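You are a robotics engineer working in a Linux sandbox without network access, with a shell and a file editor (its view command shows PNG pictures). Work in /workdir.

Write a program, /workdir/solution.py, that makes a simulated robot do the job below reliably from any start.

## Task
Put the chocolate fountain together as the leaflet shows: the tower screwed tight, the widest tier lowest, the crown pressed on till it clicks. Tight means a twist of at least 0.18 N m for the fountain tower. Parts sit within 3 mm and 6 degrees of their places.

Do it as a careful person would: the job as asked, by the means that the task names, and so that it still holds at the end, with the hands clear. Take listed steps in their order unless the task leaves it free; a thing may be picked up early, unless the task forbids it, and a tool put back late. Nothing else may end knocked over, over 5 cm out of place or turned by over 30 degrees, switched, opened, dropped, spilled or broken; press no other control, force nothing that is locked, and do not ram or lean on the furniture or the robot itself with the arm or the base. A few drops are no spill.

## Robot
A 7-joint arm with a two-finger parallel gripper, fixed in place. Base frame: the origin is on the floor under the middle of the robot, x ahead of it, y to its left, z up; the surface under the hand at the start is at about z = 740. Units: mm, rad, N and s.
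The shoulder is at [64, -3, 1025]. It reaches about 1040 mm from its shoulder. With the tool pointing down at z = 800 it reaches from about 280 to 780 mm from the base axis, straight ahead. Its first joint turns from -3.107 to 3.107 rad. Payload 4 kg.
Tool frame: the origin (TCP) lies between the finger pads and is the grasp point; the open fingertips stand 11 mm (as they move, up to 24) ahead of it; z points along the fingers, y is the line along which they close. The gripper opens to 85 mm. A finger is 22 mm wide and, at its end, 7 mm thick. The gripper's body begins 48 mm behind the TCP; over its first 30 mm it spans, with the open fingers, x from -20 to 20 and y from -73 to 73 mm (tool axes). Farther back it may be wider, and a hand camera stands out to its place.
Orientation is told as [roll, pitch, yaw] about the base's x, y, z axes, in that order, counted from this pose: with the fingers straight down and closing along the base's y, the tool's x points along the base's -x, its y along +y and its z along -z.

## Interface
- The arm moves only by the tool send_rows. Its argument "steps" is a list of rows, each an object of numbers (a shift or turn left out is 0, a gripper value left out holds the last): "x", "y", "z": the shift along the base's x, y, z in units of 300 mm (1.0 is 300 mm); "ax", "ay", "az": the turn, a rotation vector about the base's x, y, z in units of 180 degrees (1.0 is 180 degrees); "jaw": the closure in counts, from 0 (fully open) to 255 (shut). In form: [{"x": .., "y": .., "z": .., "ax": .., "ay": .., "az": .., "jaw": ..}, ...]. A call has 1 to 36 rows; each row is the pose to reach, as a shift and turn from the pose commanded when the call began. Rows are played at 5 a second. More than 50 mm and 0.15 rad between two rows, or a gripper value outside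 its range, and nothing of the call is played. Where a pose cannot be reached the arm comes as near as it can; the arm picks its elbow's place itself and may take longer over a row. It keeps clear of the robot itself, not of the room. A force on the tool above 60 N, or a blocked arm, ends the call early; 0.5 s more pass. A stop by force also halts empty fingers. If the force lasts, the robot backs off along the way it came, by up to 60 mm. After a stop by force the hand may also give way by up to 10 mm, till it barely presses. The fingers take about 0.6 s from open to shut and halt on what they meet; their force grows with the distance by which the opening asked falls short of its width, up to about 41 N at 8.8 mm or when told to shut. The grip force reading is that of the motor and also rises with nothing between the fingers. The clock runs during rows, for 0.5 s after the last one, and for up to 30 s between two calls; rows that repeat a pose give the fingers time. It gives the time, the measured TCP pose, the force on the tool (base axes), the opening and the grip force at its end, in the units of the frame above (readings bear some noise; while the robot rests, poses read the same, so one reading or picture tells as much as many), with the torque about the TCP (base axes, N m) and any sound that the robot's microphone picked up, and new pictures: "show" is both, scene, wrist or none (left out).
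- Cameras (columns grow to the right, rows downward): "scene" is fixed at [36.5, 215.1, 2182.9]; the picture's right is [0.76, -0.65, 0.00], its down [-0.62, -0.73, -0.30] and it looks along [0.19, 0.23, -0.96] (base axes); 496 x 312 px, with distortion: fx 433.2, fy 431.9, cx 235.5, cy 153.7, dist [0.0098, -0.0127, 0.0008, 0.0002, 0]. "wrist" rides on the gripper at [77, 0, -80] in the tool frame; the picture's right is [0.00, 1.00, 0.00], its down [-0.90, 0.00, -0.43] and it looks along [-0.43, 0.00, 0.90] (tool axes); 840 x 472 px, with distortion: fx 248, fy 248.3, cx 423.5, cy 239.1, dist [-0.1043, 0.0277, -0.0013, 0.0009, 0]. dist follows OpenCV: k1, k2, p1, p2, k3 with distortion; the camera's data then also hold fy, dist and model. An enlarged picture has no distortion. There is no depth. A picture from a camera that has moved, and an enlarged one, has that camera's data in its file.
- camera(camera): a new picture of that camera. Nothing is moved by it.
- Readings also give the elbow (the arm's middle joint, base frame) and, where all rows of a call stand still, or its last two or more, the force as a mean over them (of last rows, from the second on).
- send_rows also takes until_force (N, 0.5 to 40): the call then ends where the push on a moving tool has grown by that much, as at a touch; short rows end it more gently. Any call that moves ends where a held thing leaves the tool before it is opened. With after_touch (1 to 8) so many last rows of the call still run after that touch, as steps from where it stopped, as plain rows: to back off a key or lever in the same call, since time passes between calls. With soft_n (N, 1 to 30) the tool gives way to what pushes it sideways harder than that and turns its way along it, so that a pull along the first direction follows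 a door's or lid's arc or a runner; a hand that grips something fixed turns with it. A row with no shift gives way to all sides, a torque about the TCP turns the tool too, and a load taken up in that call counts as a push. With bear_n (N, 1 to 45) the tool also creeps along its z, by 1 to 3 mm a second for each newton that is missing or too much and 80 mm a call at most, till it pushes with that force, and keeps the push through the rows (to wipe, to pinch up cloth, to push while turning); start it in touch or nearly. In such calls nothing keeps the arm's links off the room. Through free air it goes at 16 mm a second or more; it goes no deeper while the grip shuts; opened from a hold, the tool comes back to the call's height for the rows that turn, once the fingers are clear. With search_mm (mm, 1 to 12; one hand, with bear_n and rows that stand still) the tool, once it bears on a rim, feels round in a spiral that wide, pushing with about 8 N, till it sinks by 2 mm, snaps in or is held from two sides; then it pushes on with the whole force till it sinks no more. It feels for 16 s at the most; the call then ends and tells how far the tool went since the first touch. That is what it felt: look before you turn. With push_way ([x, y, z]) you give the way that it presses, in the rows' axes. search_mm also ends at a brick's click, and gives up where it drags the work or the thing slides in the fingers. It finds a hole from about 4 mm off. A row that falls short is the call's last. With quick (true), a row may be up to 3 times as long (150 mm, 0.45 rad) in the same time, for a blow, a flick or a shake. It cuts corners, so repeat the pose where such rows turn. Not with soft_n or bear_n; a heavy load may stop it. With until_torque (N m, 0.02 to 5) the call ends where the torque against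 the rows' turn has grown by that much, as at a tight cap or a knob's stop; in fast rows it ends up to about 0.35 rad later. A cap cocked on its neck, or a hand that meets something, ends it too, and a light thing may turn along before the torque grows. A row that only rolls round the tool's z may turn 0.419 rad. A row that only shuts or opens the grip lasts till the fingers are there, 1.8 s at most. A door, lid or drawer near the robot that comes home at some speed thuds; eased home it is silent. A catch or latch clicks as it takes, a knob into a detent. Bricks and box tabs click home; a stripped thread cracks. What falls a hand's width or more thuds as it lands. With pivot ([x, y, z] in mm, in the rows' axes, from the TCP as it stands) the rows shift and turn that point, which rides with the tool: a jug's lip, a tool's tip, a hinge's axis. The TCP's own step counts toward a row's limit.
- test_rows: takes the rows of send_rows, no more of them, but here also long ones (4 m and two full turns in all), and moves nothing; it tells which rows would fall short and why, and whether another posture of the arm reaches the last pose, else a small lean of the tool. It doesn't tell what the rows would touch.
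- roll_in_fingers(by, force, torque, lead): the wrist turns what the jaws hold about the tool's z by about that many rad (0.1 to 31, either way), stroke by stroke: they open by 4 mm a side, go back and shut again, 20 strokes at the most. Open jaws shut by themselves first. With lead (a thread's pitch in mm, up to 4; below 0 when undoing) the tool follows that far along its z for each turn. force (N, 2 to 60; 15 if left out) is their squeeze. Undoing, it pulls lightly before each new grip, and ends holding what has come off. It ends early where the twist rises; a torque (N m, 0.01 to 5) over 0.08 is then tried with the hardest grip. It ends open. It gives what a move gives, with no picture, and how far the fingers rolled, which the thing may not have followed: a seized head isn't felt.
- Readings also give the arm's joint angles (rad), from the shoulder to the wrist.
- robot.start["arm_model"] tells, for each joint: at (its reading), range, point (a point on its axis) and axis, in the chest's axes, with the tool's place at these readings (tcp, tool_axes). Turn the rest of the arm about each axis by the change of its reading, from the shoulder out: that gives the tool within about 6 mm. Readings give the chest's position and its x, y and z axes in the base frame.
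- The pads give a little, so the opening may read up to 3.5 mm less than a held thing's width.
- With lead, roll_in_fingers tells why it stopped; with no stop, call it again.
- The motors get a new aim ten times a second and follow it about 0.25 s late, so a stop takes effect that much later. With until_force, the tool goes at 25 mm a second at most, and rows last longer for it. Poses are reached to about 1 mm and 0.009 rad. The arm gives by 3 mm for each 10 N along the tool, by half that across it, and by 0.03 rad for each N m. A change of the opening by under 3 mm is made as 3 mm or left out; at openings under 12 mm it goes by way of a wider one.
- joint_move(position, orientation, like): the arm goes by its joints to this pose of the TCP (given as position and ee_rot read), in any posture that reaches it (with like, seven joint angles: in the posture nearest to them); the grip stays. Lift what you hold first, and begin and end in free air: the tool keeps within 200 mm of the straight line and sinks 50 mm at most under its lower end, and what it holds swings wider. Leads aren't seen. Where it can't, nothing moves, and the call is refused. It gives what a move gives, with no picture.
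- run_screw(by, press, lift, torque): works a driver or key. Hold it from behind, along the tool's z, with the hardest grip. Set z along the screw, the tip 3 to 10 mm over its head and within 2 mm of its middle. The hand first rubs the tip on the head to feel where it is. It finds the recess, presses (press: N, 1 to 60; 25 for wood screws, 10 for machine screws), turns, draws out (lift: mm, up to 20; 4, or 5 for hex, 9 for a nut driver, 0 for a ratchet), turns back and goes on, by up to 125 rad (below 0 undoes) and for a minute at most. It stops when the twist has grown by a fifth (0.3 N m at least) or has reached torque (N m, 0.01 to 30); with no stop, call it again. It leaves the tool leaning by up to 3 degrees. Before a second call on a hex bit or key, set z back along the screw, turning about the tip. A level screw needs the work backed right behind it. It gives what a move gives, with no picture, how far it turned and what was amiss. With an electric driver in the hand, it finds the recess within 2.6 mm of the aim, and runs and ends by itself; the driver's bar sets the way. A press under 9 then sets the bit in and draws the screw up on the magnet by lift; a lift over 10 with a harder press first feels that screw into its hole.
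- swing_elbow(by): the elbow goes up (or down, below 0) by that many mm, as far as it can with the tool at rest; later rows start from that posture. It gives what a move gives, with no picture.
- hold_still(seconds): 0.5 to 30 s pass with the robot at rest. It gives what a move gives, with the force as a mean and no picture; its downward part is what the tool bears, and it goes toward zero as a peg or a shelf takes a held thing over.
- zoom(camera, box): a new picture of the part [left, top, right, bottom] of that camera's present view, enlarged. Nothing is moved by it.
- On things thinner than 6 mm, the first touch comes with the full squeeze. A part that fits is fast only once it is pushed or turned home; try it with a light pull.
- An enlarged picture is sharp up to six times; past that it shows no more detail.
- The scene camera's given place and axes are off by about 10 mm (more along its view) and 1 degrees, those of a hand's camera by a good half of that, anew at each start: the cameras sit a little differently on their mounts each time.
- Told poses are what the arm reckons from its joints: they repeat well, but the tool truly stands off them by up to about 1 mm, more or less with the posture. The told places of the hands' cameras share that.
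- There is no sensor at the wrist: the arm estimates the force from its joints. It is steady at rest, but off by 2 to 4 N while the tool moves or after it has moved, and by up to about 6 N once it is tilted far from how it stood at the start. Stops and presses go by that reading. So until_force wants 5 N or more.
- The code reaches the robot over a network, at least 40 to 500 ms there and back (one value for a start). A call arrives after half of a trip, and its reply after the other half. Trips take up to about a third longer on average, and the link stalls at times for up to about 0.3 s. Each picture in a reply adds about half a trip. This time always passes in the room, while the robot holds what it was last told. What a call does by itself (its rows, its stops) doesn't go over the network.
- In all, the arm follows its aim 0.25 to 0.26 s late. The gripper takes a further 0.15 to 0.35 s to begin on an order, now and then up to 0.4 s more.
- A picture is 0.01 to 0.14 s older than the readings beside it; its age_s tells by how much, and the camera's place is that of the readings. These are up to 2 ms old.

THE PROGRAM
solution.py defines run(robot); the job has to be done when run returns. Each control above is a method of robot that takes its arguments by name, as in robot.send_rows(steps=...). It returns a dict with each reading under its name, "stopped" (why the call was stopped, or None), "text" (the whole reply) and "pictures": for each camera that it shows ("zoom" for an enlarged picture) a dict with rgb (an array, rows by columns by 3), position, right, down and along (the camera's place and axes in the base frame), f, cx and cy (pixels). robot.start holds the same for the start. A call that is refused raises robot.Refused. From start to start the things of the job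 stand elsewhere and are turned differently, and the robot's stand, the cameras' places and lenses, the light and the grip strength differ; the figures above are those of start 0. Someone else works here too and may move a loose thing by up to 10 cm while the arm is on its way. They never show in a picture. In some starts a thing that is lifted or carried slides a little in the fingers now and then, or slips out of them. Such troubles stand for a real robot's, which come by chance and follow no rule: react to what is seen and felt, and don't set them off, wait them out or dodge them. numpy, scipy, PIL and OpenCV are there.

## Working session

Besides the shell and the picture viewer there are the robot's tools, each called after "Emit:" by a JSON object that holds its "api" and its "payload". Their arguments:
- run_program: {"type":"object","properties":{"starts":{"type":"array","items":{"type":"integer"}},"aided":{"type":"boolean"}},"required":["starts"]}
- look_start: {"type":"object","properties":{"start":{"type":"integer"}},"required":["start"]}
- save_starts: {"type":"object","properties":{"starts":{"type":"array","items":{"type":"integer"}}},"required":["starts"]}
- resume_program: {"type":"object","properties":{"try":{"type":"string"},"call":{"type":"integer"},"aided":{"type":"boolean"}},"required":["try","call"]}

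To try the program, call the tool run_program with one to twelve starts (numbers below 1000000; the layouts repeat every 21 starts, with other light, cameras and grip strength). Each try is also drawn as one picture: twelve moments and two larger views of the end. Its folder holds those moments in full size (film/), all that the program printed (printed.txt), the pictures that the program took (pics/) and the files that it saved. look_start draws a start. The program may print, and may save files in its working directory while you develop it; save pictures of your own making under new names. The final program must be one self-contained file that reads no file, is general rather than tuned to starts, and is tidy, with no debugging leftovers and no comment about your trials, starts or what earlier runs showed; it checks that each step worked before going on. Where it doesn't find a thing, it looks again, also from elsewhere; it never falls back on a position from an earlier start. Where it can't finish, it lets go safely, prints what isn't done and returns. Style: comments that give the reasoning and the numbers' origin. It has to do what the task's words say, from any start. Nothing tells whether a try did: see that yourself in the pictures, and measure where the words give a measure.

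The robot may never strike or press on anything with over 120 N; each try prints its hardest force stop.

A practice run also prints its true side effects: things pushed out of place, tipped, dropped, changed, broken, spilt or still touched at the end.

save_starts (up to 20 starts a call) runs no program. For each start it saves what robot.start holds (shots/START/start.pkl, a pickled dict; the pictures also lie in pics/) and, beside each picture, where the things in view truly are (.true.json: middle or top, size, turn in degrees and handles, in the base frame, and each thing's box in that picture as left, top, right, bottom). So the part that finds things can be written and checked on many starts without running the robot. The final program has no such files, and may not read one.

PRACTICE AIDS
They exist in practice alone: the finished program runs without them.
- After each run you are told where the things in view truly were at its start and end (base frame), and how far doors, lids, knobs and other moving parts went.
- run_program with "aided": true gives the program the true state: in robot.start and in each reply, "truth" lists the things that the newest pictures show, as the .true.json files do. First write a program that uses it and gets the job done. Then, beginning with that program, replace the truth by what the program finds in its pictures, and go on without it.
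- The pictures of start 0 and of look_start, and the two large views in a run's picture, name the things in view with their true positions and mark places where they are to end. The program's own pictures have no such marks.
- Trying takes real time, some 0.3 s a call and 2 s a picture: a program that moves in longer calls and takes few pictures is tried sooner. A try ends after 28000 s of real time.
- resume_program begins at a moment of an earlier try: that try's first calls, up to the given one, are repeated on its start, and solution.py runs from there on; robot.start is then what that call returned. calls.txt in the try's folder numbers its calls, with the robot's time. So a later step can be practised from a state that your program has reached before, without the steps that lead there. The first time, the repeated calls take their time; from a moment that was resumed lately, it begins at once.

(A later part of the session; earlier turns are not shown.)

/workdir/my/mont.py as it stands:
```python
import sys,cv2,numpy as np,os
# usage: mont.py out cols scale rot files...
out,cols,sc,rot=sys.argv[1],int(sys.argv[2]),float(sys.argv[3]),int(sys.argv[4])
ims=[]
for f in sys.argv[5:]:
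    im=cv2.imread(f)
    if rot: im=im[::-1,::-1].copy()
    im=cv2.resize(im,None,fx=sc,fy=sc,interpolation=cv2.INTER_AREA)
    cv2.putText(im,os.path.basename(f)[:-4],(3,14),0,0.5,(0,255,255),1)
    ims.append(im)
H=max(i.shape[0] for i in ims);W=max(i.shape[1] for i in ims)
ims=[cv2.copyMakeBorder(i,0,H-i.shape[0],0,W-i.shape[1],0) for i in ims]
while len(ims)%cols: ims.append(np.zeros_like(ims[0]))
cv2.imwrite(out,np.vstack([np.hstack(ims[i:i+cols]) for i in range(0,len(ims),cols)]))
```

```bash
cd /workdir; cat > my/base.py <<'E'
import numpy as np, cv2, pickle, os, time
from scipy.spatial.transform import Rotation as Rot
np.set_printoptions(precision=2,suppress=True,linewidth=170)
R0=np.diag([-1.,1,-1]); UP=np.array([0,0,1.])
def unit(v): v=np.asarray(v,float); return v/np.linalg.norm(v,axis=-1,keepdims=True)
def rot(v): return Rot.from_rotvec(v).as_matrix()
def pose_of(r): return np.array(r['position'],float), Rot.from_euler('xyz',r['ee_rot']).as_matrix()@R0
def down(yaw,tilt=0):
    "fingers lean by tilt toward azimuth yaw; camera on the side away from yaw (under side for tilt>0)"
    return Rot.from_euler('ZY',[yaw,-tilt]).as_matrix()@R0
def rpy(R): return Rot.from_matrix(R@R0.T).as_euler('xyz')
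class Kin:
    def __init__(s,st):
        m=st['arm_model']; s.at=np.array(m['at']); o=np.array(st['chest position'])
        s.P=np.array(m['point'])+o; s.A=unit(m['axis']); s.tcp=np.array(m['tcp'])+o
        s.R=Rot.from_matrix(np.array(m['tool_axes']).T).as_matrix(); s.lo,s.hi=np.array(m['range']).T
        s.K=np.array([np.cross(np.eye(3),a) for a in s.A])
    def fk(s,q):
        q=np.atleast_2d(q); n=len(q); R=np.tile(np.eye(3),(n,1,1)); t=np.zeros((n,3)); P=[];A=[]
        for i in range(7):
            P.append(R@s.P[i]+t); A.append(R@s.A[i]); d=(q[:,i]-s.at[i])[:,None,None]
            R=R@(np.eye(3)+np.sin(d)*s.K[i]+(1-np.cos(d))*(s.K[i]@s.K[i])); t=P[-1]-R@s.P[i]
        return R@s.tcp+t,R@s.R,np.stack(P,1),np.stack(A,1)
    def ik(s,p,R,q,it=25):
        p=np.atleast_2d(p);R=np.reshape(R,(-1,3,3)); q=np.array(np.broadcast_to(q,(len(p),7)),float); free=[0,1,3,4,5,6]
        for _ in range(it):
            t,M,P,A=s.fk(q)
            e=np.c_[(p-t)/300,Rot.from_matrix(R@M.transpose(0,2,1)).as_rotvec()]
            J=np.concatenate([np.cross(A,t[:,None]-P)/300,A],2)[:,free]
            dq=np.linalg.solve(J@J.transpose(0,2,1)+1e-3*np.eye(6),J@e[...,None])[...,0]
            q[:,free]+=dq/np.maximum(1,np.abs(dq).max(1,keepdims=True)/0.5)
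            q[:,3]=np.maximum(q[:,3],0.05)
        q=(q+np.pi)%(2*np.pi)-np.pi
        return q,(np.linalg.norm(e,axis=1)<2e-3)&(q>s.lo).all(1)&(q<s.hi).all(1)
    def solve(s,p,R):
        w=p-310*R[:,2]; az=np.arctan2(w[1],w[0]-60)
        seeds=[[az,.5,0,1.3,a,1.2,b] for a in(-1.5,0,1.5) for b in (-2,0,2)]
        q,ok=s.ik(np.tile(p,(9,1)),np.tile(R,(9,1,1)),seeds)
        if not ok.any(): return None
        q=q[ok]; return q[np.argmin(np.abs(q[:,4]))]
class Arm:
    def __init__(s,robot):
        s.robot=robot; s.kin=Kin(robot.start); s.note(robot.start)
    def note(s,r):
        s.r=r; s.p,s.R=pose_of(r); s.q=np.array(r['joint angles'])
        if r['stopped']: print('STOP',r['stopped'])
        return r
    def rows(s,rows,**kw): return s.note(s.robot.send_rows(steps=rows,**kw))
    def move(s,p=None,R=None,jaw=None,step=45,astep=0.14,**kw):
        p=s.p if p is None else np.array(p,float); R=s.R if R is None else R
        d=p-s.p; w=Rot.from_matrix(R@s.R.T).as_rotvec()
        n=max(1,int(np.ceil(max(np.linalg.norm(d)/step,np.linalg.norm(w)/astep))))
        rows=[]
        for i in range(1,n+1):
            f=i/n
            row=dict(zip(('x','y','z','ax','ay','az'),map(float,np.r_[d*f/300,w*f/np.pi])))
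            if jaw is not None: row['jaw']=jaw
            rows.append(row)
        return s.rows(rows,**kw)
    def jm(s,p,R):
        p=np.array(p,float); q=s.kin.solve(p,R)
        if q is None: print('no ik',p); return None
        return s.note(s.robot.joint_move(position=list(map(float,p)),orientation=list(map(float,rpy(R))),like=list(map(float,q))))
    def jaw(s,j): return s.rows([{'jaw':j}])
    def say(s,t=''):
        r=s.r; print(t,'t',r['clock'],'p',r['position'],'F',r['wrist_force'],'T',r['torque'],'gap',r['finger_gap'],r['grip_force'],'q',s.q,[ (k,r[k]) for k in r if k not in ('stopped','text','clock','position','ee_rot','wrist_force','torque','finger_gap','grip_force','joint angles','elbow',"joints allow a turn about the tool's z of",'chest position','chest axes','truth','pictures')] or '')
def project(c,P):
    P=np.asarray(P,float); d=P-c['position']
    z=d@c['along']; x=d@c['right']/z; y=d@c['down']/z
    if 'dist' in c:
        k1,k2,p1,p2,k3=c['dist']; r2=x*x+y*y; g=1+k1*r2+k2*r2*r2+k3*r2**3
        x,y=x*g+2*p1*x*y+p2*(r2+2*x*x), y*g+p1*(r2+2*y*y)+2*p2*x*y
    return np.stack([c['cx']+c['f']*x,c['cy']+c.get('fy',c['f'])*y],-1)
def wristcam(p,R):
    return dict(position=p+R@[77,0,-80],right=R@[0,1,0],down=R@[-.902,0,-.432],along=R@[-.432,0,.902],f=248,cx=423.5,cy=239.1,fy=248.3,dist=[-0.1043, 0.0277, -0.0013, 0.0009, 0])
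def zoom_at(robot,P,p,R,half):
    c=wristcam(p,R); q=project(c,P); h=max(40,half*248/np.linalg.norm(np.asarray(P)-c['position']))
    w=h*840/472
    return robot.zoom(camera='wrist',box=[int(max(0,q[0]-w)),int(max(0,q[1]-h)),int(min(840,q[0]+w)),int(min(472,q[1]+h))])['pictures']['zoom']
E
cat > solution.py <<'E'
import sys; sys.path.insert(0,'/workdir/my')
from base import *
def run(robot):
    a=Arm(robot)
    T={t['name']:t for t in robot.start['truth']}
    B=T['fountain bowl']; y=np.radians(B['yaw']); u=np.array([np.cos(y),np.sin(y),0]); v=np.array([-u[1],u[0],0])
    o=np.array(B['centre'])+291*u-63*v; o[2]=0
    out=[]
    for du in (200,-170):
        R=down(y+np.pi/2); p=o+du*u-50*v+[0,0,1100]
        t0=time.time()
        r=a.jm(p,R); a.say()
        if r is None: continue
        if du>0: print(r['text'], time.time()-t0)
        r=robot.camera(camera='wrist')
        out.append(dict(pic=r['pictures']['wrist'],p=a.p,R=a.R,truth=r['truth']))
        z=robot.zoom(camera='wrist',box=[200,40,640,290])
        out.append(dict(pic=z['pictures']['zoom'],p=a.p,R=a.R,truth=z['truth']))
        if du>0: print({k:v for k,v in z['pictures']['zoom'].items() if k!='rgb'},z['pictures']['zoom']['rgb'].shape)
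    pickle.dump(out,open('views.pkl','wb'))
E
```

```text
(no output)
```

Emit:
{"api": "run_program", "payload": {"starts": [1,2], "aided": true}}

```text
start 1: the program ran to its end; ended at 4 s after 3 calls; force stops 0; side effects: none; picture: runs/006_start1/film.png
truly, at the start (base frame, mm): fountain motor middle [220.0, 472.0, 806.0], turned 143.0 degrees; fountain bowl middle [125.0, 779.0, 773.0], turned -45.0 degrees; sealing ring middle [273.0, 708.0, 763.0], turned -45.0 degrees; spiral auger middle [530.0, 441.0, 853.0], turned -45.0 degrees; widest tier middle [94.0, 587.0, 770.0], turned -45.0 degrees; spacer sleeve middle [370.0, 505.0, 763.0], turned 128.0 degrees; wide tier middle [338.0, 267.0, 769.0], turned -56.0 degrees; spacer sleeve middle [569.0, 230.0, 758.0], turned -20.0 degrees; narrow tier middle [-51.0, 684.0, 768.0], turned -133.0 degrees; spacer sleeve middle [591.0, 423.0, 763.0], turned 151.0 degrees; narrowest tier middle [463.0, 204.0, 767.0], turned 152.0 degrees; fountain tower middle [454.0, 448.0, 772.0], turned -63.0 degrees; fountain crown middle [680.0, 359.0, 762.0], turned 37.0 degrees
truly, at the end (base frame, mm): fountain motor middle [220.0, 472.0, 806.0], turned 143.0 degrees; fountain bowl middle [125.0, 779.0, 773.0], turned -45.0 degrees; sealing ring middle [273.0, 708.0, 763.0], turned -45.0 degrees; spiral auger middle [530.0, 441.0, 853.0], turned -45.0 degrees; widest tier middle [94.0, 587.0, 770.0], turned -45.0 degrees; spacer sleeve middle [370.0, 505.0, 763.0], turned 128.0 degrees; wide tier middle [338.0, 267.0, 769.0], turned -56.0 degrees; spacer sleeve middle [569.0, 230.0, 758.0], turned -20.0 degrees; narrow tier middle [-51.0, 684.0, 768.0], turned -133.0 degrees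; spacer sleeve middle [591.0, 423.0, 763.0], turned 151.0 degrees; narrowest tier middle [463.0, 204.0, 767.0], turned 152.0 degrees; fountain tower middle [454.0, 448.0, 772.0], turned -63.0 degrees; fountain crown middle [680.0, 359.0, 762.0], turned 37.0 degrees; fountain board middle [283.0, 527.0, 766.0], turned -45.0 degrees; fountain leaflet middle [357.0, 891.0, 873.0], turned -46.0 degrees
no ik [ 392.29  351.91 1100.  ]
 t 0.0 p [6.7, 434.8, 1088.8] F [0.0, 0.0, 0.0] T [0.0, 0.0, 0.0] gap 85.1 0.0 q [ 1.58  0.31 -0.15  1.36  0.04  1.48  1.41] [('arm_model', {'at': [1.58546, 0.3084, -0.14835, 1.35542, 0.04451, 1.48178, 1.41075], 'range': [[-3.05433, 3.05433], [-2.19911, 2.19911], [-3.05433, 3.05433], [0.03491, 2.53073], [-3.05433, 3.05433], [-2.04204, 2.04204], [-3.05433, 3.05433]], 'point': [[60.0, 0.0, -128.4], [65.4, 0.1, 0.0], [70.8, 64.0, 200.5], [63.6, 126.9, 401.2], [24.2, 330.8, 382.8], [7.2, 434.9, 373.3], [7.0, 434.8, 205.9]], 'axis': [[0.0, 0.0, 1.0], [-0.9999, -0.0146, 0.0], [0.0044, -0.3034, -0.9528], [-0.9869, -0.1553, 0.0449], [0.1588, -0.9832, 0.0896], [-0.9872, -0.1594, 0.0006], [0.0005, 0.0007, 1.0]], 'slides': [False, False, False, False, False, False, False], 'tcp': [6.9, 434.7, 63.8], 'tool_axes': [[-1.0, 0.0001, 0.0005], [0.0001, 1.0, -0.0007], [-0.0005, -0.0007, -1.0]]})]
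 t 3.9 p [131.2, 613.5, 1099.9] F [-0.8, 0.7, -0.8] T [-0.13, 0.01, 0.02] gap 85.1 0.0 q [ 1.44  0.9  -0.07  0.27  0.05  1.97  2.46]

start 2: the program ran to its end; ended at 5 s after 3 calls; force stops 0; side effects: none; picture: runs/006_start2/film.png
truly, at the start (base frame, mm): fountain motor middle [291.0, 476.0, 806.0], turned -131.0 degrees; fountain bowl middle [164.0, 754.0, 773.0], turned -45.0 degrees; sealing ring middle [313.0, 683.0, 763.0], turned -45.0 degrees; spiral auger middle [570.0, 418.0, 853.0], turned -45.0 degrees; widest tier middle [134.0, 562.0, 770.0], turned -45.0 degrees; spacer sleeve middle [462.0, 144.0, 763.0], turned -138.0 degrees; wide tier middle [582.0, 224.0, 769.0], turned 59.0 degrees; spacer sleeve middle [688.0, 396.0, 758.0], turned -171.0 degrees; narrow tier middle [-51.0, 679.0, 766.0], turned -40.0 degrees; spacer sleeve middle [440.0, 540.0, 763.0], turned -79.0 degrees; narrowest tier middle [708.0, 293.0, 763.0], turned 53.0 degrees; fountain tower middle [360.0, 587.0, 772.0], turned -176.0 degrees; fountain crown middle [413.0, 277.0, 766.0], turned -179.0 degrees
truly, at the end (base frame, mm): fountain motor middle [291.0, 476.0, 806.0], turned -131.0 degrees; fountain bowl middle [164.0, 754.0, 773.0], turned -45.0 degrees; sealing ring middle [313.0, 683.0, 763.0], turned -45.0 degrees; spiral auger middle [570.0, 418.0, 853.0], turned -45.0 degrees; widest tier middle [134.0, 562.0, 770.0], turned -45.0 degrees; spacer sleeve middle [462.0, 144.0, 763.0], turned -138.0 degrees; wide tier middle [582.0, 224.0, 769.0], turned 59.0 degrees; spacer sleeve middle [688.0, 396.0, 758.0], turned -171.0 degrees; narrow tier middle [-51.0, 679.0, 766.0], turned -40.0 degrees; spacer sleeve middle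 [440.0, 540.0, 763.0], turned -79.0 degrees; narrowest tier middle [708.0, 293.0, 763.0], turned 53.0 degrees; fountain tower middle [360.0, 587.0, 772.0], turned -176.0 degrees; fountain crown middle [413.0, 277.0, 766.0], turned -179.0 degrees; fountain board middle [323.0, 503.0, 766.0], turned -45.0 degrees
no ik [ 431.29  326.91 1100.  ]
 t 0.0 p [375.6, 8.3, 1136.0] F [0.0, 0.0, 0.0] T [0.0, 0.0, 0.0] gap 85.2 0.0 q [ 1.96 -0.57  1.17  1.59  0.53  1.77  2.4 ] [('arm_model', {'at': [1.95756, -0.57474, 1.16885, 1.59279, 0.53425, 1.76784, 2.4007], 'range': [[-3.05433, 3.05433], [-2.19911, 2.19911], [-3.05433, 3.05433], [0.03491, 2.53073], [-3.05433, 3.05433], [-2.04204, 2.04204], [-3.05433, 3.05433]], 'point': [[60.0, 0.0, -128.4], [65.0, 2.0, 0.0], [114.0, -101.5, 176.6], [153.0, -203.8, 356.3], [299.7, -62.1, 400.0], [376.2, 8.1, 420.6], [375.8, 8.2, 253.1]], 'axis': [[0.0, 0.0, 1.0], [-0.9261, -0.3772, 0.0], [-0.205, 0.5035, -0.8393], [-0.6537, 0.5678, 0.5003], [-0.7237, -0.6622, -0.1942], [-0.6752, 0.7377, 0.001], [0.0019, 0.0004, 1.0]], 'slides': [False, False, False, False, False, False, False], 'tcp': [375.5, 8.1, 111.1], 'tool_axes': [[-1.0, -0.0002, 0.0019], [-0.0002, 1.0, -0.0004], [-0.0019, -0.0004, -1.0]]})]
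 t 4.2 p [169.7, 588.5, 1100.3] F [-0.2, 0.7, -0.3] T [-0.19, -0.01, -0.05] gap 85.2 0.1 q [ 1.39  0.78  0.01  0.51 -0.01  1.85  2.54]
```

```bash
cd /workdir; python3 - <<'E'
import re
s=open('my/base.py').read()
s=s.replace('''    "fingers lean by tilt toward azimuth yaw; camera on the side away from yaw (under side for tilt>0)"
    return Rot.from_euler('ZY',[yaw,-tilt]).as_matrix()@R0''','''    "fingers lean by tilt toward azimuth yaw; camera on the upper side"
    return Rot.from_euler('ZY',[yaw,-tilt]).as_matrix()@np.diag([1.,-1,-1])''')
s=s.replace("'chest axes','truth','pictures')","'chest axes','truth','pictures','arm_model')")
s+='''
def view_pose(P,yaw,tilt,dist,off=0.12):
    R=down(yaw,tilt); al=R@[-.432,0,.902]; dn=R@[-.902,0,-.432]
    ray=unit(al-off*dn); return P-ray*dist-R@[77,0,-80],R
'''
open('my/base.py','w').write(s)
E
cat > solution.py <<'E'
import sys; sys.path.insert(0,'/workdir/my')
from base import *
def run(robot):
    a=Arm(robot)
    out=[]
    seen=set()
    for t in robot.start['truth']:
        n=t['name']
        if n in('fountain board','fountain leaflet') or n in seen: continue
        seen.add(n)
        P=np.array(t['centre']); az=np.arctan2(P[1],P[0]-60)
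        side=1 if az<1.0 else -1
        for k,(dy,tilt) in enumerate(((0,0.35),(-0.5*side,0.9),(-0.15*side,1.25),(0.7*side,0.3))):
            dist=(300,300,330,300)[k]
            if 'auger' in n: dist+=40
            p,R=view_pose(P,az+dy,tilt,dist)
            if k==2 and np.hypot(*P[:2])<560: continue
            try:
                if np.linalg.norm(p-a.p)>150 and a.p[2]<1020: a.move([a.p[0],a.p[1],1030])
                if a.jm(p,R) is None: continue
            except robot.Refused as e:
                print(n,k,e); continue
            z=zoom_at(robot,P,a.p,a.R,max(t['size'])*0.6)
            out.append(dict(name=n,truth=t,pic=z,p=a.p,R=a.R,q=a.q))
    pickle.dump(out,open('views.pkl','wb'))
E
```

```text
(no output)
```

Emit:
{"api": "run_program", "payload": {"starts": [0], "aided": true}}

```text
start 0: the program ran to its end; ended at 206 s after 75 calls; force stops 0; side effects: none; picture: runs/007_start0/film.png
truly, at the start (base frame, mm): fountain motor middle [261.0, 524.0, 806.0], turned -45.0 degrees; fountain bowl middle [114.0, 788.0, 773.0], turned -45.0 degrees; sealing ring middle [263.0, 719.0, 763.0], turned -45.0 degrees; spiral auger middle [523.0, 456.0, 853.0], turned -45.0 degrees; widest tier middle [85.0, 596.0, 770.0], turned -45.0 degrees; spacer sleeve middle [226.0, 380.0, 763.0], turned 138.0 degrees; wide tier middle [329.0, 344.0, 769.0], turned -45.0 degrees; spacer sleeve middle [611.0, 320.0, 763.0], turned -144.0 degrees; narrow tier middle [-34.0, 688.0, 768.0], turned -45.0 degrees; spacer sleeve middle [543.0, 357.0, 763.0], turned -42.0 degrees; narrowest tier middle [411.0, 243.0, 767.0], turned -45.0 degrees; fountain tower middle [429.0, 513.0, 772.0], turned -118.0 degrees; fountain crown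 middle [496.0, 197.0, 766.0], turned -34.0 degrees; fountain board middle [275.0, 538.0, 766.0], turned -45.0 degrees
truly, at the end (base frame, mm): fountain motor middle [297.0, 494.0, 806.0], turned -77.0 degrees; fountain bowl middle [114.0, 788.0, 773.0], turned -45.0 degrees; sealing ring middle [263.0, 719.0, 763.0], turned -45.0 degrees; spiral auger middle [523.0, 455.0, 853.0], turned -45.0 degrees; widest tier middle [86.0, 596.0, 770.0], turned -45.0 degrees; spacer sleeve middle [226.0, 380.0, 763.0], turned 138.0 degrees; wide tier middle [329.0, 344.0, 769.0], turned -45.0 degrees; spacer sleeve middle [611.0, 320.0, 763.0], turned -144.0 degrees; narrow tier middle [-34.0, 688.0, 768.0], turned -45.0 degrees; spacer sleeve middle [543.0, 357.0, 763.0], turned -42.0 degrees; narrowest tier middle [411.0, 242.0, 767.0], turned -45.0 degrees; fountain tower middle [424.0, 516.0, 772.0], turned 159.0 degrees; fountain crown middle [496.0, 197.0, 766.0], turned -34.0 degrees
no ik [215.62 317.46 906.89]
no ik [ 84.98 757.98 973.71]
no ik [326.05 313.07 978.04]
no ik [107.81 385.77 870.89]
no ik [239.01 232.79 905.08]
no ik [193.29 285.48 911.08]
no ik [ 25.61 485.11 868.89]
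no ik [264.03 227.43 909.08]
no ik [281.25 361.71 872.89]
```

```bash
cd /workdir; python3 my/mont.py my/m.png 5 0.4 0 runs/007_start0/pics/*_zoom.png; ls runs/007_start0/pics/*_zoom.png | wc -l
```

```text
31
```

View /workdir/runs/007_start0/film.png

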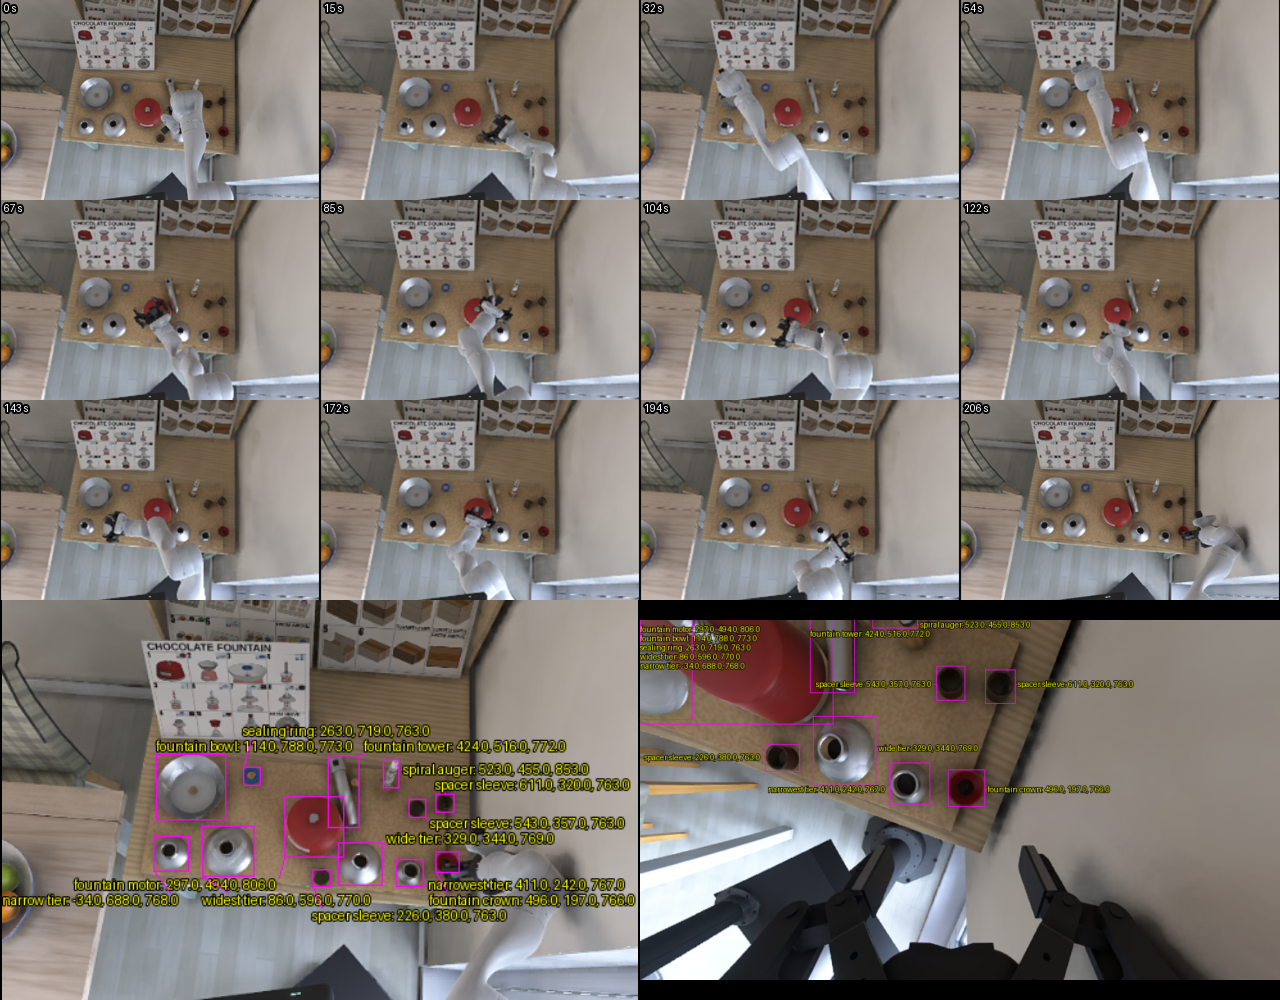

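View /workdir/my/m.png

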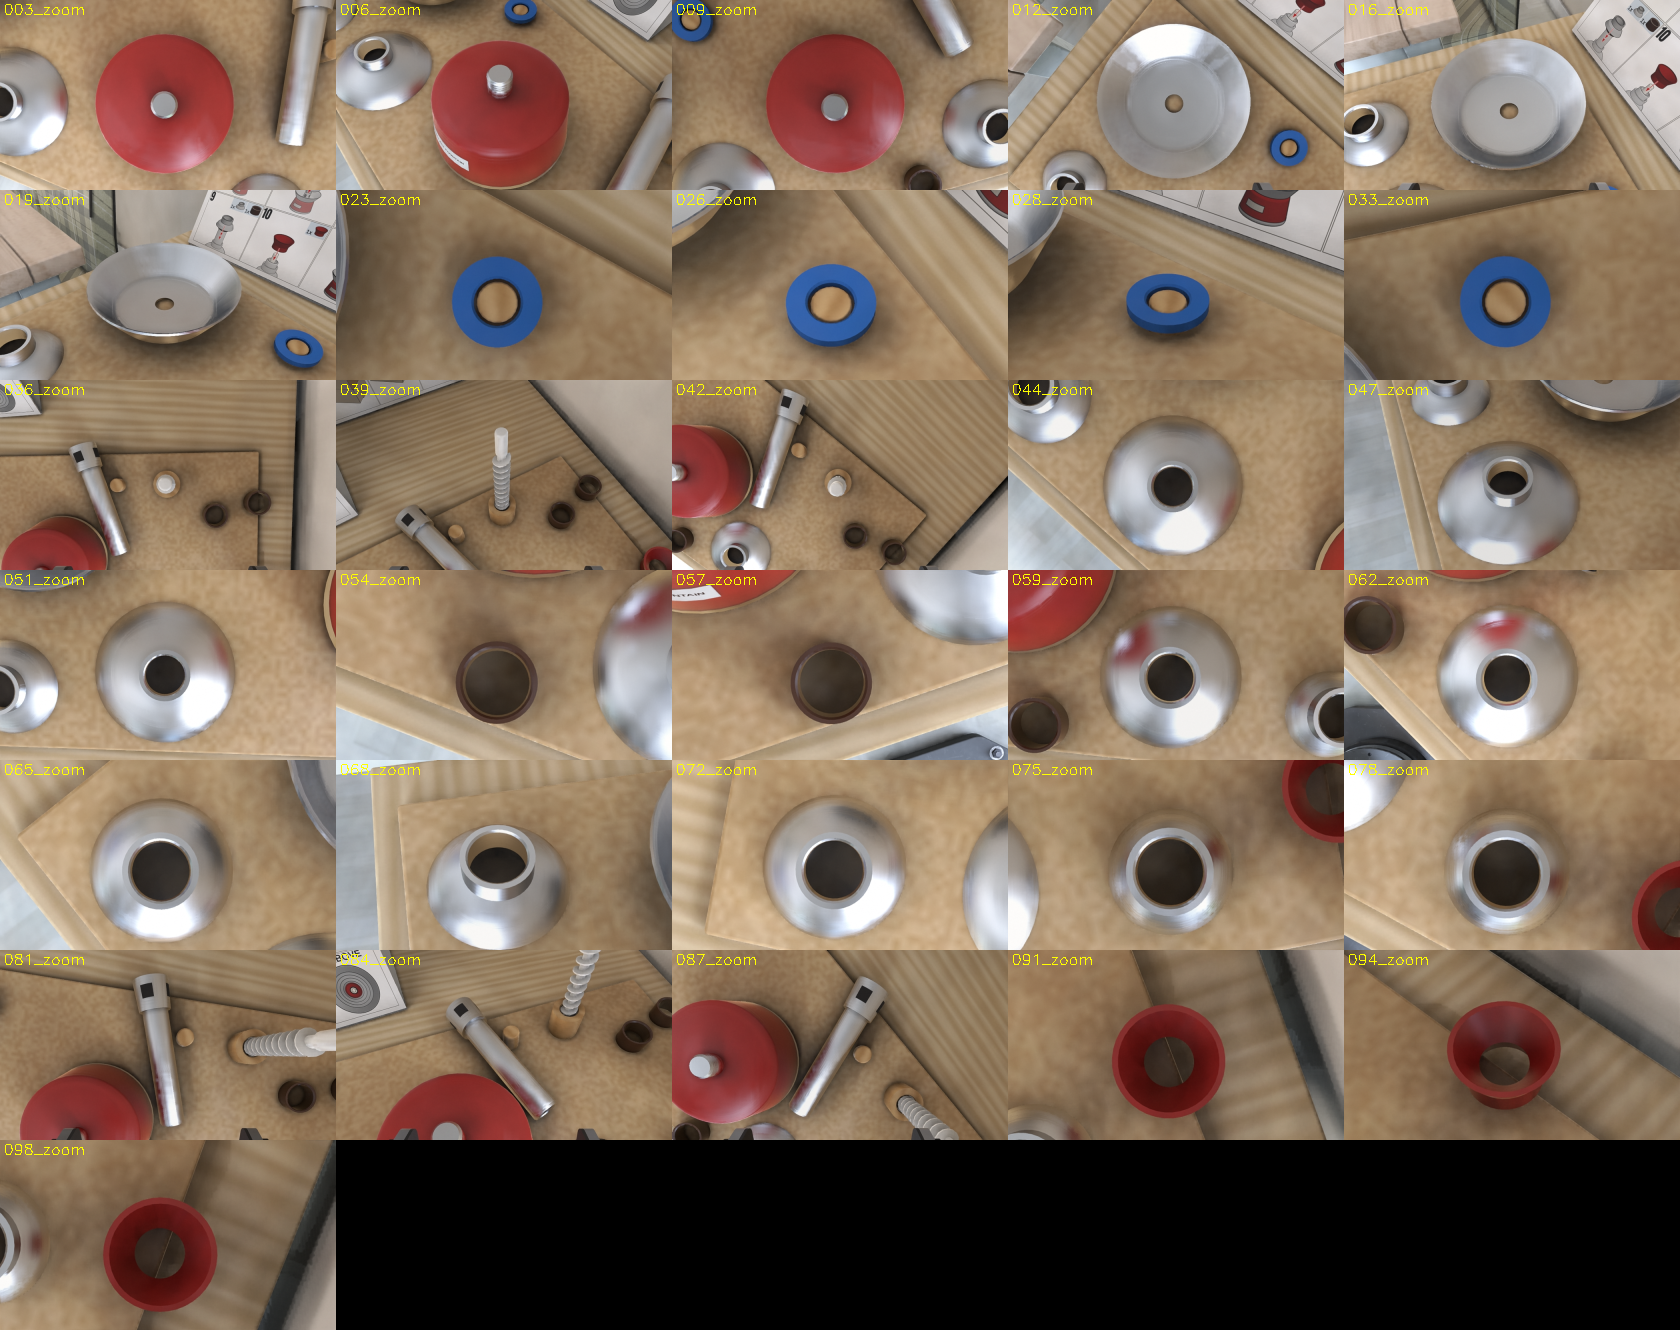

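```bash
cd /workdir; cat > my/geo.py <<'E'
# development tool: measures circles (r,z) of the parts by bundle adjustment
import sys; sys.path.insert(0,'my')
from base import *
from scipy.ndimage import map_coordinates
V=pickle.load(open('runs/007_start0/views.pkl','rb'))
def basis(a):
    e=unit(np.cross(a,[1,0,0] if abs(a[0])<.9 else [0,1,0])); return e,np.cross(a,e)
def hidden(prof,c,a,X,eye):
    d=eye-X; L=np.linalg.norm(d,axis=1,keepdims=True); d=d/L; o=X-c
    oz=o@a; dz=d@a; op=o-np.outer(oz,a); dp=d-np.outer(dz,a)
    A=(dp*dp).sum(1)[:,None];B=(op*dp).sum(1)[:,None];C=(op*op).sum(1)[:,None]; oz=oz[:,None];dz=dz[:,None]
    p0=np.array(prof,float);p1=np.roll(p0,-1,0); r0,z0=p0.T; dr,dh=(p1-p0).T; dh=np.where(abs(dh)<1e-3,1e-3,dh)
    k=dr/dh; m=r0+k*(oz-z0); n=k*dz
    qa=A-n*n; qb=B-m*n; qc=C-m*m; D=qb*qb-qa*qc; s=np.sqrt(np.maximum(D,0)); h=np.zeros(len(X),bool)
    for sg in(-1,1):
        t=(-qb+sg*s)/np.where(abs(qa)<1e-12,1e-12,qa); f=(oz+t*dz-z0)/dh
        h|=((D>0)&(t>2.5)&(f>=0)&(f<=1)).any(1)
    return h
def tier(R,H): return [(17.5,H),(21,H),(21,H-14),(R,0),(R-2,0),(17.5,H-14)]
SH={'fountain motor':([(0,108),(10.5,108),(12,106.5),(12,80),(60,80),(66,76),(76,8),(78,8),(78,0),(0,0)],[1,8]),
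'fountain bowl':([(13,0),(13,3),(58,3),(90,42),(92,42),(58,0)],[1,2,4]),
'sealing ring':([(13,0),(13,6),(24,6),(24,0)],[1,2,3]),
'widest tier':(tier(68,36),[0,1,3,5]),'wide tier':(tier(57,34),[0,1,3]),'narrow tier':(tier(46,32),[0,1,3,5]),'narrowest tier':(tier(35,30),[0,1]),
'spacer sleeve':([(17.5,0),(17.5,22),(21,22),(21,0)],[1,2]),
'fountain crown':([(13,12),(26,28),(29,28),(20,12),(20,0),(16,0),(16,12)],[0,1,2,4])}
SH={k:(np.array(p,float),c) for k,(p,c) in SH.items()}
V=[v for v in V if v['name'] in SH]
pos={}
for v in V:
    t=v['truth']; pos[v['name']]=np.array([*t['centre'][:2],t['foot_top_z'][0]],float)
    v['im']=cv2.GaussianBlur(np.sqrt(v['pic']['rgb'].astype(np.float32)),(0,0),0.8)
cal=np.zeros(6)
def cam(v,cal):
    c=dict(v['pic']); R=v['R']; M=rot(R@cal[3:])
    c['position']=c['position']+R@cal[:3]
    for k in('right','down','along'): c[k]=M@c[k]
    return c
names=list(SH); idx={};n=6
for k in names: idx[k]=n; n+=3+2*len(SH[k][1])
n0=n; n+=3*len(V)
vo=np.zeros((len(V),3))
def meas(im,uv,nr,K):
    s=np.arange(-K-1,K+2); g=uv[:,None]+nr[:,None]*s[None,:,None]
    I=cv2.remap(im,g[...,0].astype(np.float32),g[...,1].astype(np.float32),cv2.INTER_LINEAR,borderMode=cv2.BORDER_REPLICATE)
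    G=np.linalg.norm(I[:,2:]-I[:,:-2],axis=2)
    W=G*np.exp(-.5*(s[1:-1]/(K*.6))**2); j=np.clip(W.argmax(1),1,G.shape[1]-2); i=np.arange(len(uv))
    a,b,c=G[i,j-1],G[i,j],G[i,j+1]; o=np.clip(.5*(a-c)/np.minimum(a-2*b+c,-1e-6),-1,1)
    return j-K+o,b
if __name__=='__main__':
  for it,K in enumerate([25,20,16,12,8,8,6,5,4,4,3,3,3,3,3,3]):
    H=np.zeros((n,n));g=np.zeros(n);rs=[]
    for vi,v in enumerate(V):
        k=v['name'];prof,cs=SH[k];c=cam(v,cal);c['position']=c['position']+vo[vi]
        for ci,j in enumerate(cs):
            if it<4 and prof[j,0]<prof[cs,0].max()-1 and k!='fountain motor': continue
            if it<4 and k=='fountain motor' and j!=1: continue
            ph=np.linspace(0,2*np.pi,90,endpoint=False);rad=np.c_[np.cos(ph),np.sin(ph),0*ph]
            X=pos[k]+rad*prof[j,0]+UP*prof[j,1]; ok=~hidden(prof,pos[k],UP,X,c['position']); X=X[ok];rad=rad[ok]
            if len(X)<5: continue
            uv=project(c,X); t=unit(project(c,X+np.cross(UP,rad)*.1)-uv); nr=np.c_[-t[:,1],t[:,0]]
            d,b=meas(v['im'],uv,nr,K)
            G=np.stack([((project(c,X+e*.1)-uv)*nr).sum(1)*10 for e in np.eye(3)],1)
            J=np.zeros((len(X),n)); J[:,:3]=-G@v['R']; J[:,3:6]=-np.cross(X-c['position'],G)@v['R']
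            J[:,idx[k]:idx[k]+3]=G; J[:,idx[k]+3+2*ci]=(G*rad).sum(1); J[:,idx[k]+4+2*ci]=G[:,2]; J[:,n0+3*vi:n0+3*vi+3]=-G
            w=np.minimum(b,1)/(1+(d/(K*.3))**2)*.2
            H+=J.T@(J*w[:,None]); g+=J.T@(w*d); rs.append(d)
    for k in names:
        i=idx[k]; prof,cs=SH[k]
        for ci,j in enumerate(cs):
            H[i+3+2*ci,i+3+2*ci]+=1e6 if it<5 else 1; H[i+4+2*ci,i+4+2*ci]+=1e6 if (it<7 or prof[j,1]==prof[:,1].max()) else 1
    H[n0:,n0:]+=np.eye(n-n0)/.4**2; g[n0:]-=vo.ravel()/.4**2
    x=np.linalg.solve(H+1e-3*np.eye(n),g); cal+=x[:6]; vo+=x[n0:].reshape(-1,3)
    for k in names:
        i=idx[k]; pos[k]+=x[i:i+3]
        for ci,j in enumerate(SH[k][1]): SH[k][0][j]+=x[i+3+2*ci:i+5+2*ci]
    print(it,np.median(abs(np.concatenate(rs))).round(2),cal[:3],np.degrees(cal[3:]),vo.std(0))
  for k in names: print(k,pos[k],[v['truth']['centre'] for v in V if v['name']==k][0],SH[k][0][SH[k][1]].round(1).tolist())
  pickle.dump((cal,pos),open('my/cal0.pkl','wb'))
  ims=[]
  for vi,v in enumerate(V):
    im=v['pic']['rgb'].copy();k=v['name'];prof,cs=SH[k];c=cam(v,cal);c['position']=c['position']+vo[vi]
    for r,z in prof:
        ph=np.linspace(0,2*np.pi,60);X=pos[k]+np.c_[np.cos(ph)*r,np.sin(ph)*r,z+0*ph];X=X[~hidden(prof,pos[k],UP,X,c['position'])]
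        for q in project(c,X): cv2.circle(im,tuple(np.round(q).astype(int)),1,(0,255,0),-1)
    cv2.imwrite(f'my/ov{vi:02d}.png',im[:,180:660,::-1])
E
python3 my/geo.py; python3 my/mont.py my/m.png 4 0.85 0 my/ov{01,04,05,08,11,13,18,21,24}.png
```

```text
0 10.25 [13.39 -4.93 -2.69] [-1.87 -1.69  2.15] [0.94 0.84 0.32]
1 6.03 [16.88 -0.33 -3.01] [-1.1  -2.06  1.83] [1.01 1.1  0.43]
2 3.87 [16.53  2.61 -3.01] [-0.45 -1.9   1.28] [0.9  1.19 0.5 ]
3 2.91 [14.52  2.1  -3.16] [-0.49 -1.49  0.91] [0.77 1.11 0.46]
4 2.29 [12.86  1.05 -3.43] [-0.74 -1.15  0.91] [0.7  1.04 0.45]
5 2.09 [10.91 -0.21 -3.6 ] [-0.8  -0.81  0.77] [0.62 0.86 0.34]
6 1.5 [ 9.79  0.39 -5.09] [-0.63 -0.5   0.58] [0.54 0.83 0.3 ]
7 1.27 [ 8.33  1.45 -4.3 ] [-0.32 -0.29  0.25] [0.5  0.78 0.26]
8 0.9 [ 7.79  2.18 -3.97] [-0.13 -0.2   0.07] [0.46 0.75 0.23]
9 0.74 [ 7.51  2.4  -4.08] [-0.1  -0.13  0.05] [0.44 0.72 0.21]
10 0.62 [ 7.34  2.43 -4.25] [-0.13 -0.08  0.07] [0.41 0.69 0.19]
11 0.54 [ 7.16  2.44 -4.46] [-0.16 -0.02  0.11] [0.39 0.66 0.18]
12 0.51 [ 7.03  2.5  -4.59] [-0.19  0.03  0.13] [0.37 0.63 0.16]
13 0.48 [ 7.    2.59 -4.63] [-0.2   0.05  0.15] [0.36 0.6  0.15]
14 0.46 [ 7.04  2.69 -4.69] [-0.2   0.05  0.15] [0.35 0.57 0.14]
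15 0.47 [ 7.14  2.81 -4.83] [-0.2   0.06  0.15] [0.33 0.55 0.13]
fountain motor [259.75 524.38 760.73] [261.0, 524.0, 806.0] [[11.5, 108.0], [78.0, 2.1]]
fountain bowl [113.14 787.08 750.15] [114.0, 788.0, 773.0] [[12.4, 4.0], [59.9, 2.4], [91.6, 41.6]]
sealing ring [268.82 723.76 762.46] [263.0, 719.0, 763.0] [[13.3, 6.1], [23.7, 6.1], [21.5, -1.3]]
widest tier [ 84.64 595.13 748.35] [85.0, 596.0, 770.0] [[17.5, 34.7], [22.3, 36.0], [68.3, 0.3], [17.9, 17.9]]
wide tier [328.22 343.76 765.2 ] [329.0, 344.0, 769.0] [[15.9, 29.6], [21.0, 34.3], [54.2, 0.7]]
narrow tier [-34.77 687.57 746.29] [-34.0, 688.0, 768.0] [[17.6, 32.0], [22.4, 33.3], [46.4, 1.2], [17.7, 15.9]]
narrowest tier [414.63 244.94 711.96] [411.0, 243.0, 767.0] [[20.0, 29.9], [23.8, 30.0]]
spacer sleeve [227.88 380.98 748.76] [226.0, 380.0, 763.0] [[17.4, 22.0], [20.1, 20.5]]
fountain crown [497.25 196.48 758.73] [496.0, 197.0, 766.0] [[12.7, 13.3], [25.6, 28.0], [28.1, 27.6], [18.6, 0.9]]
```

View /workdir/my/m.png

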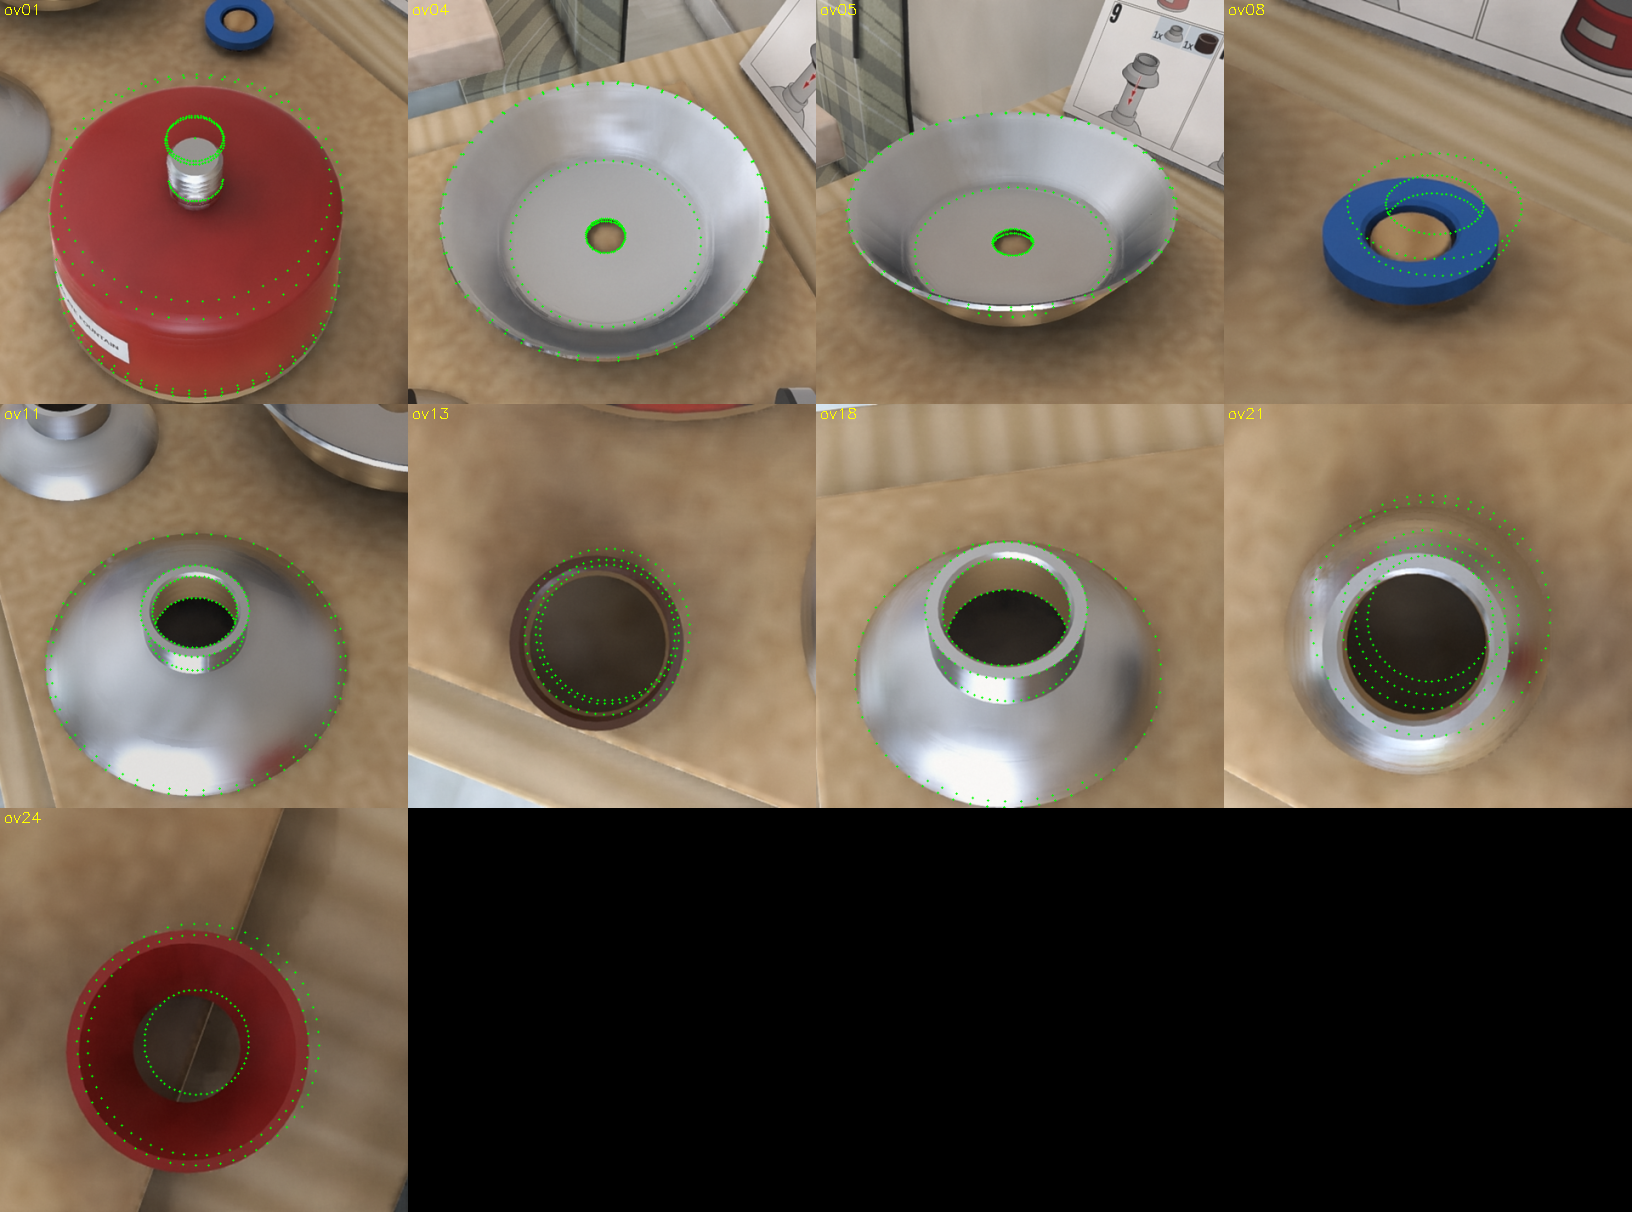

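```bash
cd /workdir; python3 - <<'E'
s=open('my/geo.py').read()
s=s.replace("if __name__=='__main__':\n  for it,K in enumerate([25,20,16,12,8,8,6,5,4,4,3,3,3,3,3,3]):",'''def coarse(v):
    k=v['name'];prof,cs=SH[k];c=cam(v,cal);U=[];N=[]
    for j in cs:
        ph=np.linspace(0,2*np.pi,60,endpoint=False);rad=np.c_[np.cos(ph),np.sin(ph),0*ph]
        X=pos[k]+rad*prof[j,0]+UP*prof[j,1]; ok=~hidden(prof,pos[k],UP,X,c['position']); X=X[ok];rad=rad[ok]
        if len(X)<2: continue
        uv=project(c,X); t=unit(project(c,X+np.cross(UP,rad)*.1)-uv); U.append(uv);N.append(np.c_[-t[:,1],t[:,0]])
    U=np.vstack(U);N=np.vstack(N); im=cv2.GaussianBlur(v['im'],(0,0),2); gx=cv2.Sobel(im,-1,1,0);gy=cv2.Sobel(im,-1,0,1)
    S=np.zeros((121,121))
    for u,n_ in zip(np.round(U).astype(int),N):
        if not(60<=u[0]<780 and 0<=u[1]<472): continue
        ys=np.clip(np.arange(u[1]-60,u[1]+61),0,471); a=gx[ys,u[0]-60:u[0]+61];b=gy[ys,u[0]-60:u[0]+61]
        S+=np.minimum(np.linalg.norm(a*n_[0]+b*n_[1],axis=2)-np.linalg.norm(a*n_[1]-b*n_[0],axis=2),3)
    j,i=np.unravel_index(S.argmax(),S.shape); P=pos[k]+UP*prof[:,1].max()*.8
    return P,project(c,P)+[i-60,j-60]
if __name__=='__main__':
  from scipy.optimize import least_squares
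  ob=[coarse(v) for v in V]
  sol=least_squares(lambda x:np.r_[np.concatenate([project(cam(v,x),P)-u for v,(P,u) in zip(V,ob)]),x/[5,5,5,.01,.01,.01]],cal,loss='soft_l1',f_scale=2); cal=sol.x; print(cal,sol.fun.round())
  for it,K in enumerate([6,6,6,6,6,6,6,6,6,5,5,4,4,3,3,3,3,3,3,3,3,3,3,3]):''')
s=s.replace("def tier(R,H): return [(17.5,H),(21,H),(21,H-14),(R,0),(R-2,0),(17.5,H-14)]","def tier(R,H): return [(17.5,H-1.5),(19,H),(22.5,H),(22.5,H-14),(R,0),(R-2,0),(17.5,H-18)]")
s=s.replace("tier(68,36),[0,1,3,5]","tier(68,36),[0,1,2,3,4,6]").replace("tier(57,34),[0,1,3]","tier(57,34),[0,2,4,6]").replace("tier(46,32),[0,1,3,5]","tier(46,32),[0,1,2,3,4,6]").replace("tier(35,30),[0,1]","tier(35,30),[2,4,6]")
s=s.replace("if it<4 and prof[j,0]<prof[cs,0].max()-1 and k!='fountain motor': continue","pass")
s=s.replace("    H[n0:,n0:]","    for k in names:\n        H[idx[k]+2,idx[k]+2]+=4; g[idx[k]+2]+=4*((760 if 'ring' in k else 752)-pos[k][2])\n    H[n0:,n0:]")
s=s.replace("1e6 if it<5 else 1","1e6 if it<2 else 1").replace("(it<7 or","(it<3 or").replace("    print(it,","    if it%6==5: print(it,")
open('my/geo.py','w').write(s)
E
python3 my/geo.py; python3 my/mont.py my/m.png 4 0.85 0 my/ov{01,04,05,08,11,13,18,25}.png
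```

```text
[ 6.76  4.11 -6.15 -0.01  0.01  0.02] [  3.  -3.   1.  -2.   3.  -2.  -2.  -0.  -2.   4.  -0.   3.  -3.  -4.  -0.  -5.   2.  -2.  -0.  -1.  -3.   2.  -1.  -3.   1.   6.   5.   2.   6.   4.   0.   6.   1.
  -3.  -4.   5.   2.  -1.  -3.   2.  -1.   6.  -1. -10.  -1.   1.   2.  -3.  -2.   1.   1.   1.  -1.  -1.   1.   2.]
5 0.23 [10.34  4.92 -9.46] [-0.19  0.11  0.25] [0.22 0.19 0.14]
11 0.19 [ 11.81   5.04 -13.04] [-0.16  0.1   0.15] [0.24 0.15 0.14]
17 0.15 [ 12.11   5.08 -14.02] [-0.15  0.11  0.17] [0.24 0.14 0.13]
23 0.15 [ 12.03   5.08 -13.9 ] [-0.15  0.11  0.17] [0.23 0.13 0.13]
fountain motor [261.74 524.41 752.01] [261.0, 524.0, 806.0] [[12.4, 107.2], [79.2, 1.4]]
fountain bowl [114.83 788.74 752.  ] [114.0, 788.0, 773.0] [[12.8, 3.0], [61.3, 2.4], [94.4, 41.7]]
sealing ring [263.87 718.61 759.42] [263.0, 719.0, 763.0] [[12.8, 5.7], [24.6, 6.9], [24.5, 0.7]]
widest tier [ 86.83 595.94 752.04] [85.0, 596.0, 770.0] [[17.9, 34.9], [17.9, 34.9], [22.8, 36.3], [22.7, 21.4], [69.8, -0.1], [18.3, 18.0]]
wide tier [330.27 344.47 751.99] [329.0, 344.0, 769.0] [[17.8, 19.1], [22.8, 34.1], [57.9, 3.3], [17.9, 17.5]]
narrow tier [-32.71 688.79 751.98] [-34.0, 688.0, 768.0] [[18.0, 30.4], [19.3, 32.0], [22.8, 31.8], [22.7, 16.8], [47.3, -1.0], [18.1, 14.1]]
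narrowest tier [412.28 242.19 752.01] [411.0, 243.0, 767.0] [[22.9, 29.7], [35.9, 0.2], [18.0, 13.1]]
spacer sleeve [226.53 380.52 752.01] [226.0, 380.0, 763.0] [[17.9, 22.6], [21.7, 20.8]]
fountain crown [496.68 196.94 751.74] [496.0, 197.0, 766.0] [[13.9, 11.6], [26.7, 28.0], [29.9, 27.9], [22.1, -1.2]][ WARN:0@0.045] global loadsave.cpp:275 findDecoder imread_('my/ov25.png'): can't open/read file: check file path/integrity
Traceback (most recent call last):
  File "/workdir/my/mont.py", line 8, in <module>
    im=cv2.resize(im,None,fx=sc,fy=sc,interpolation=cv2.INTER_AREA)
cv2.error: OpenCV(4.12.0) /io/opencv/modules/imgproc/src/resize.cpp:4208: error: (-215:Assertion failed) !ssize.empty() in function 'resize'
```

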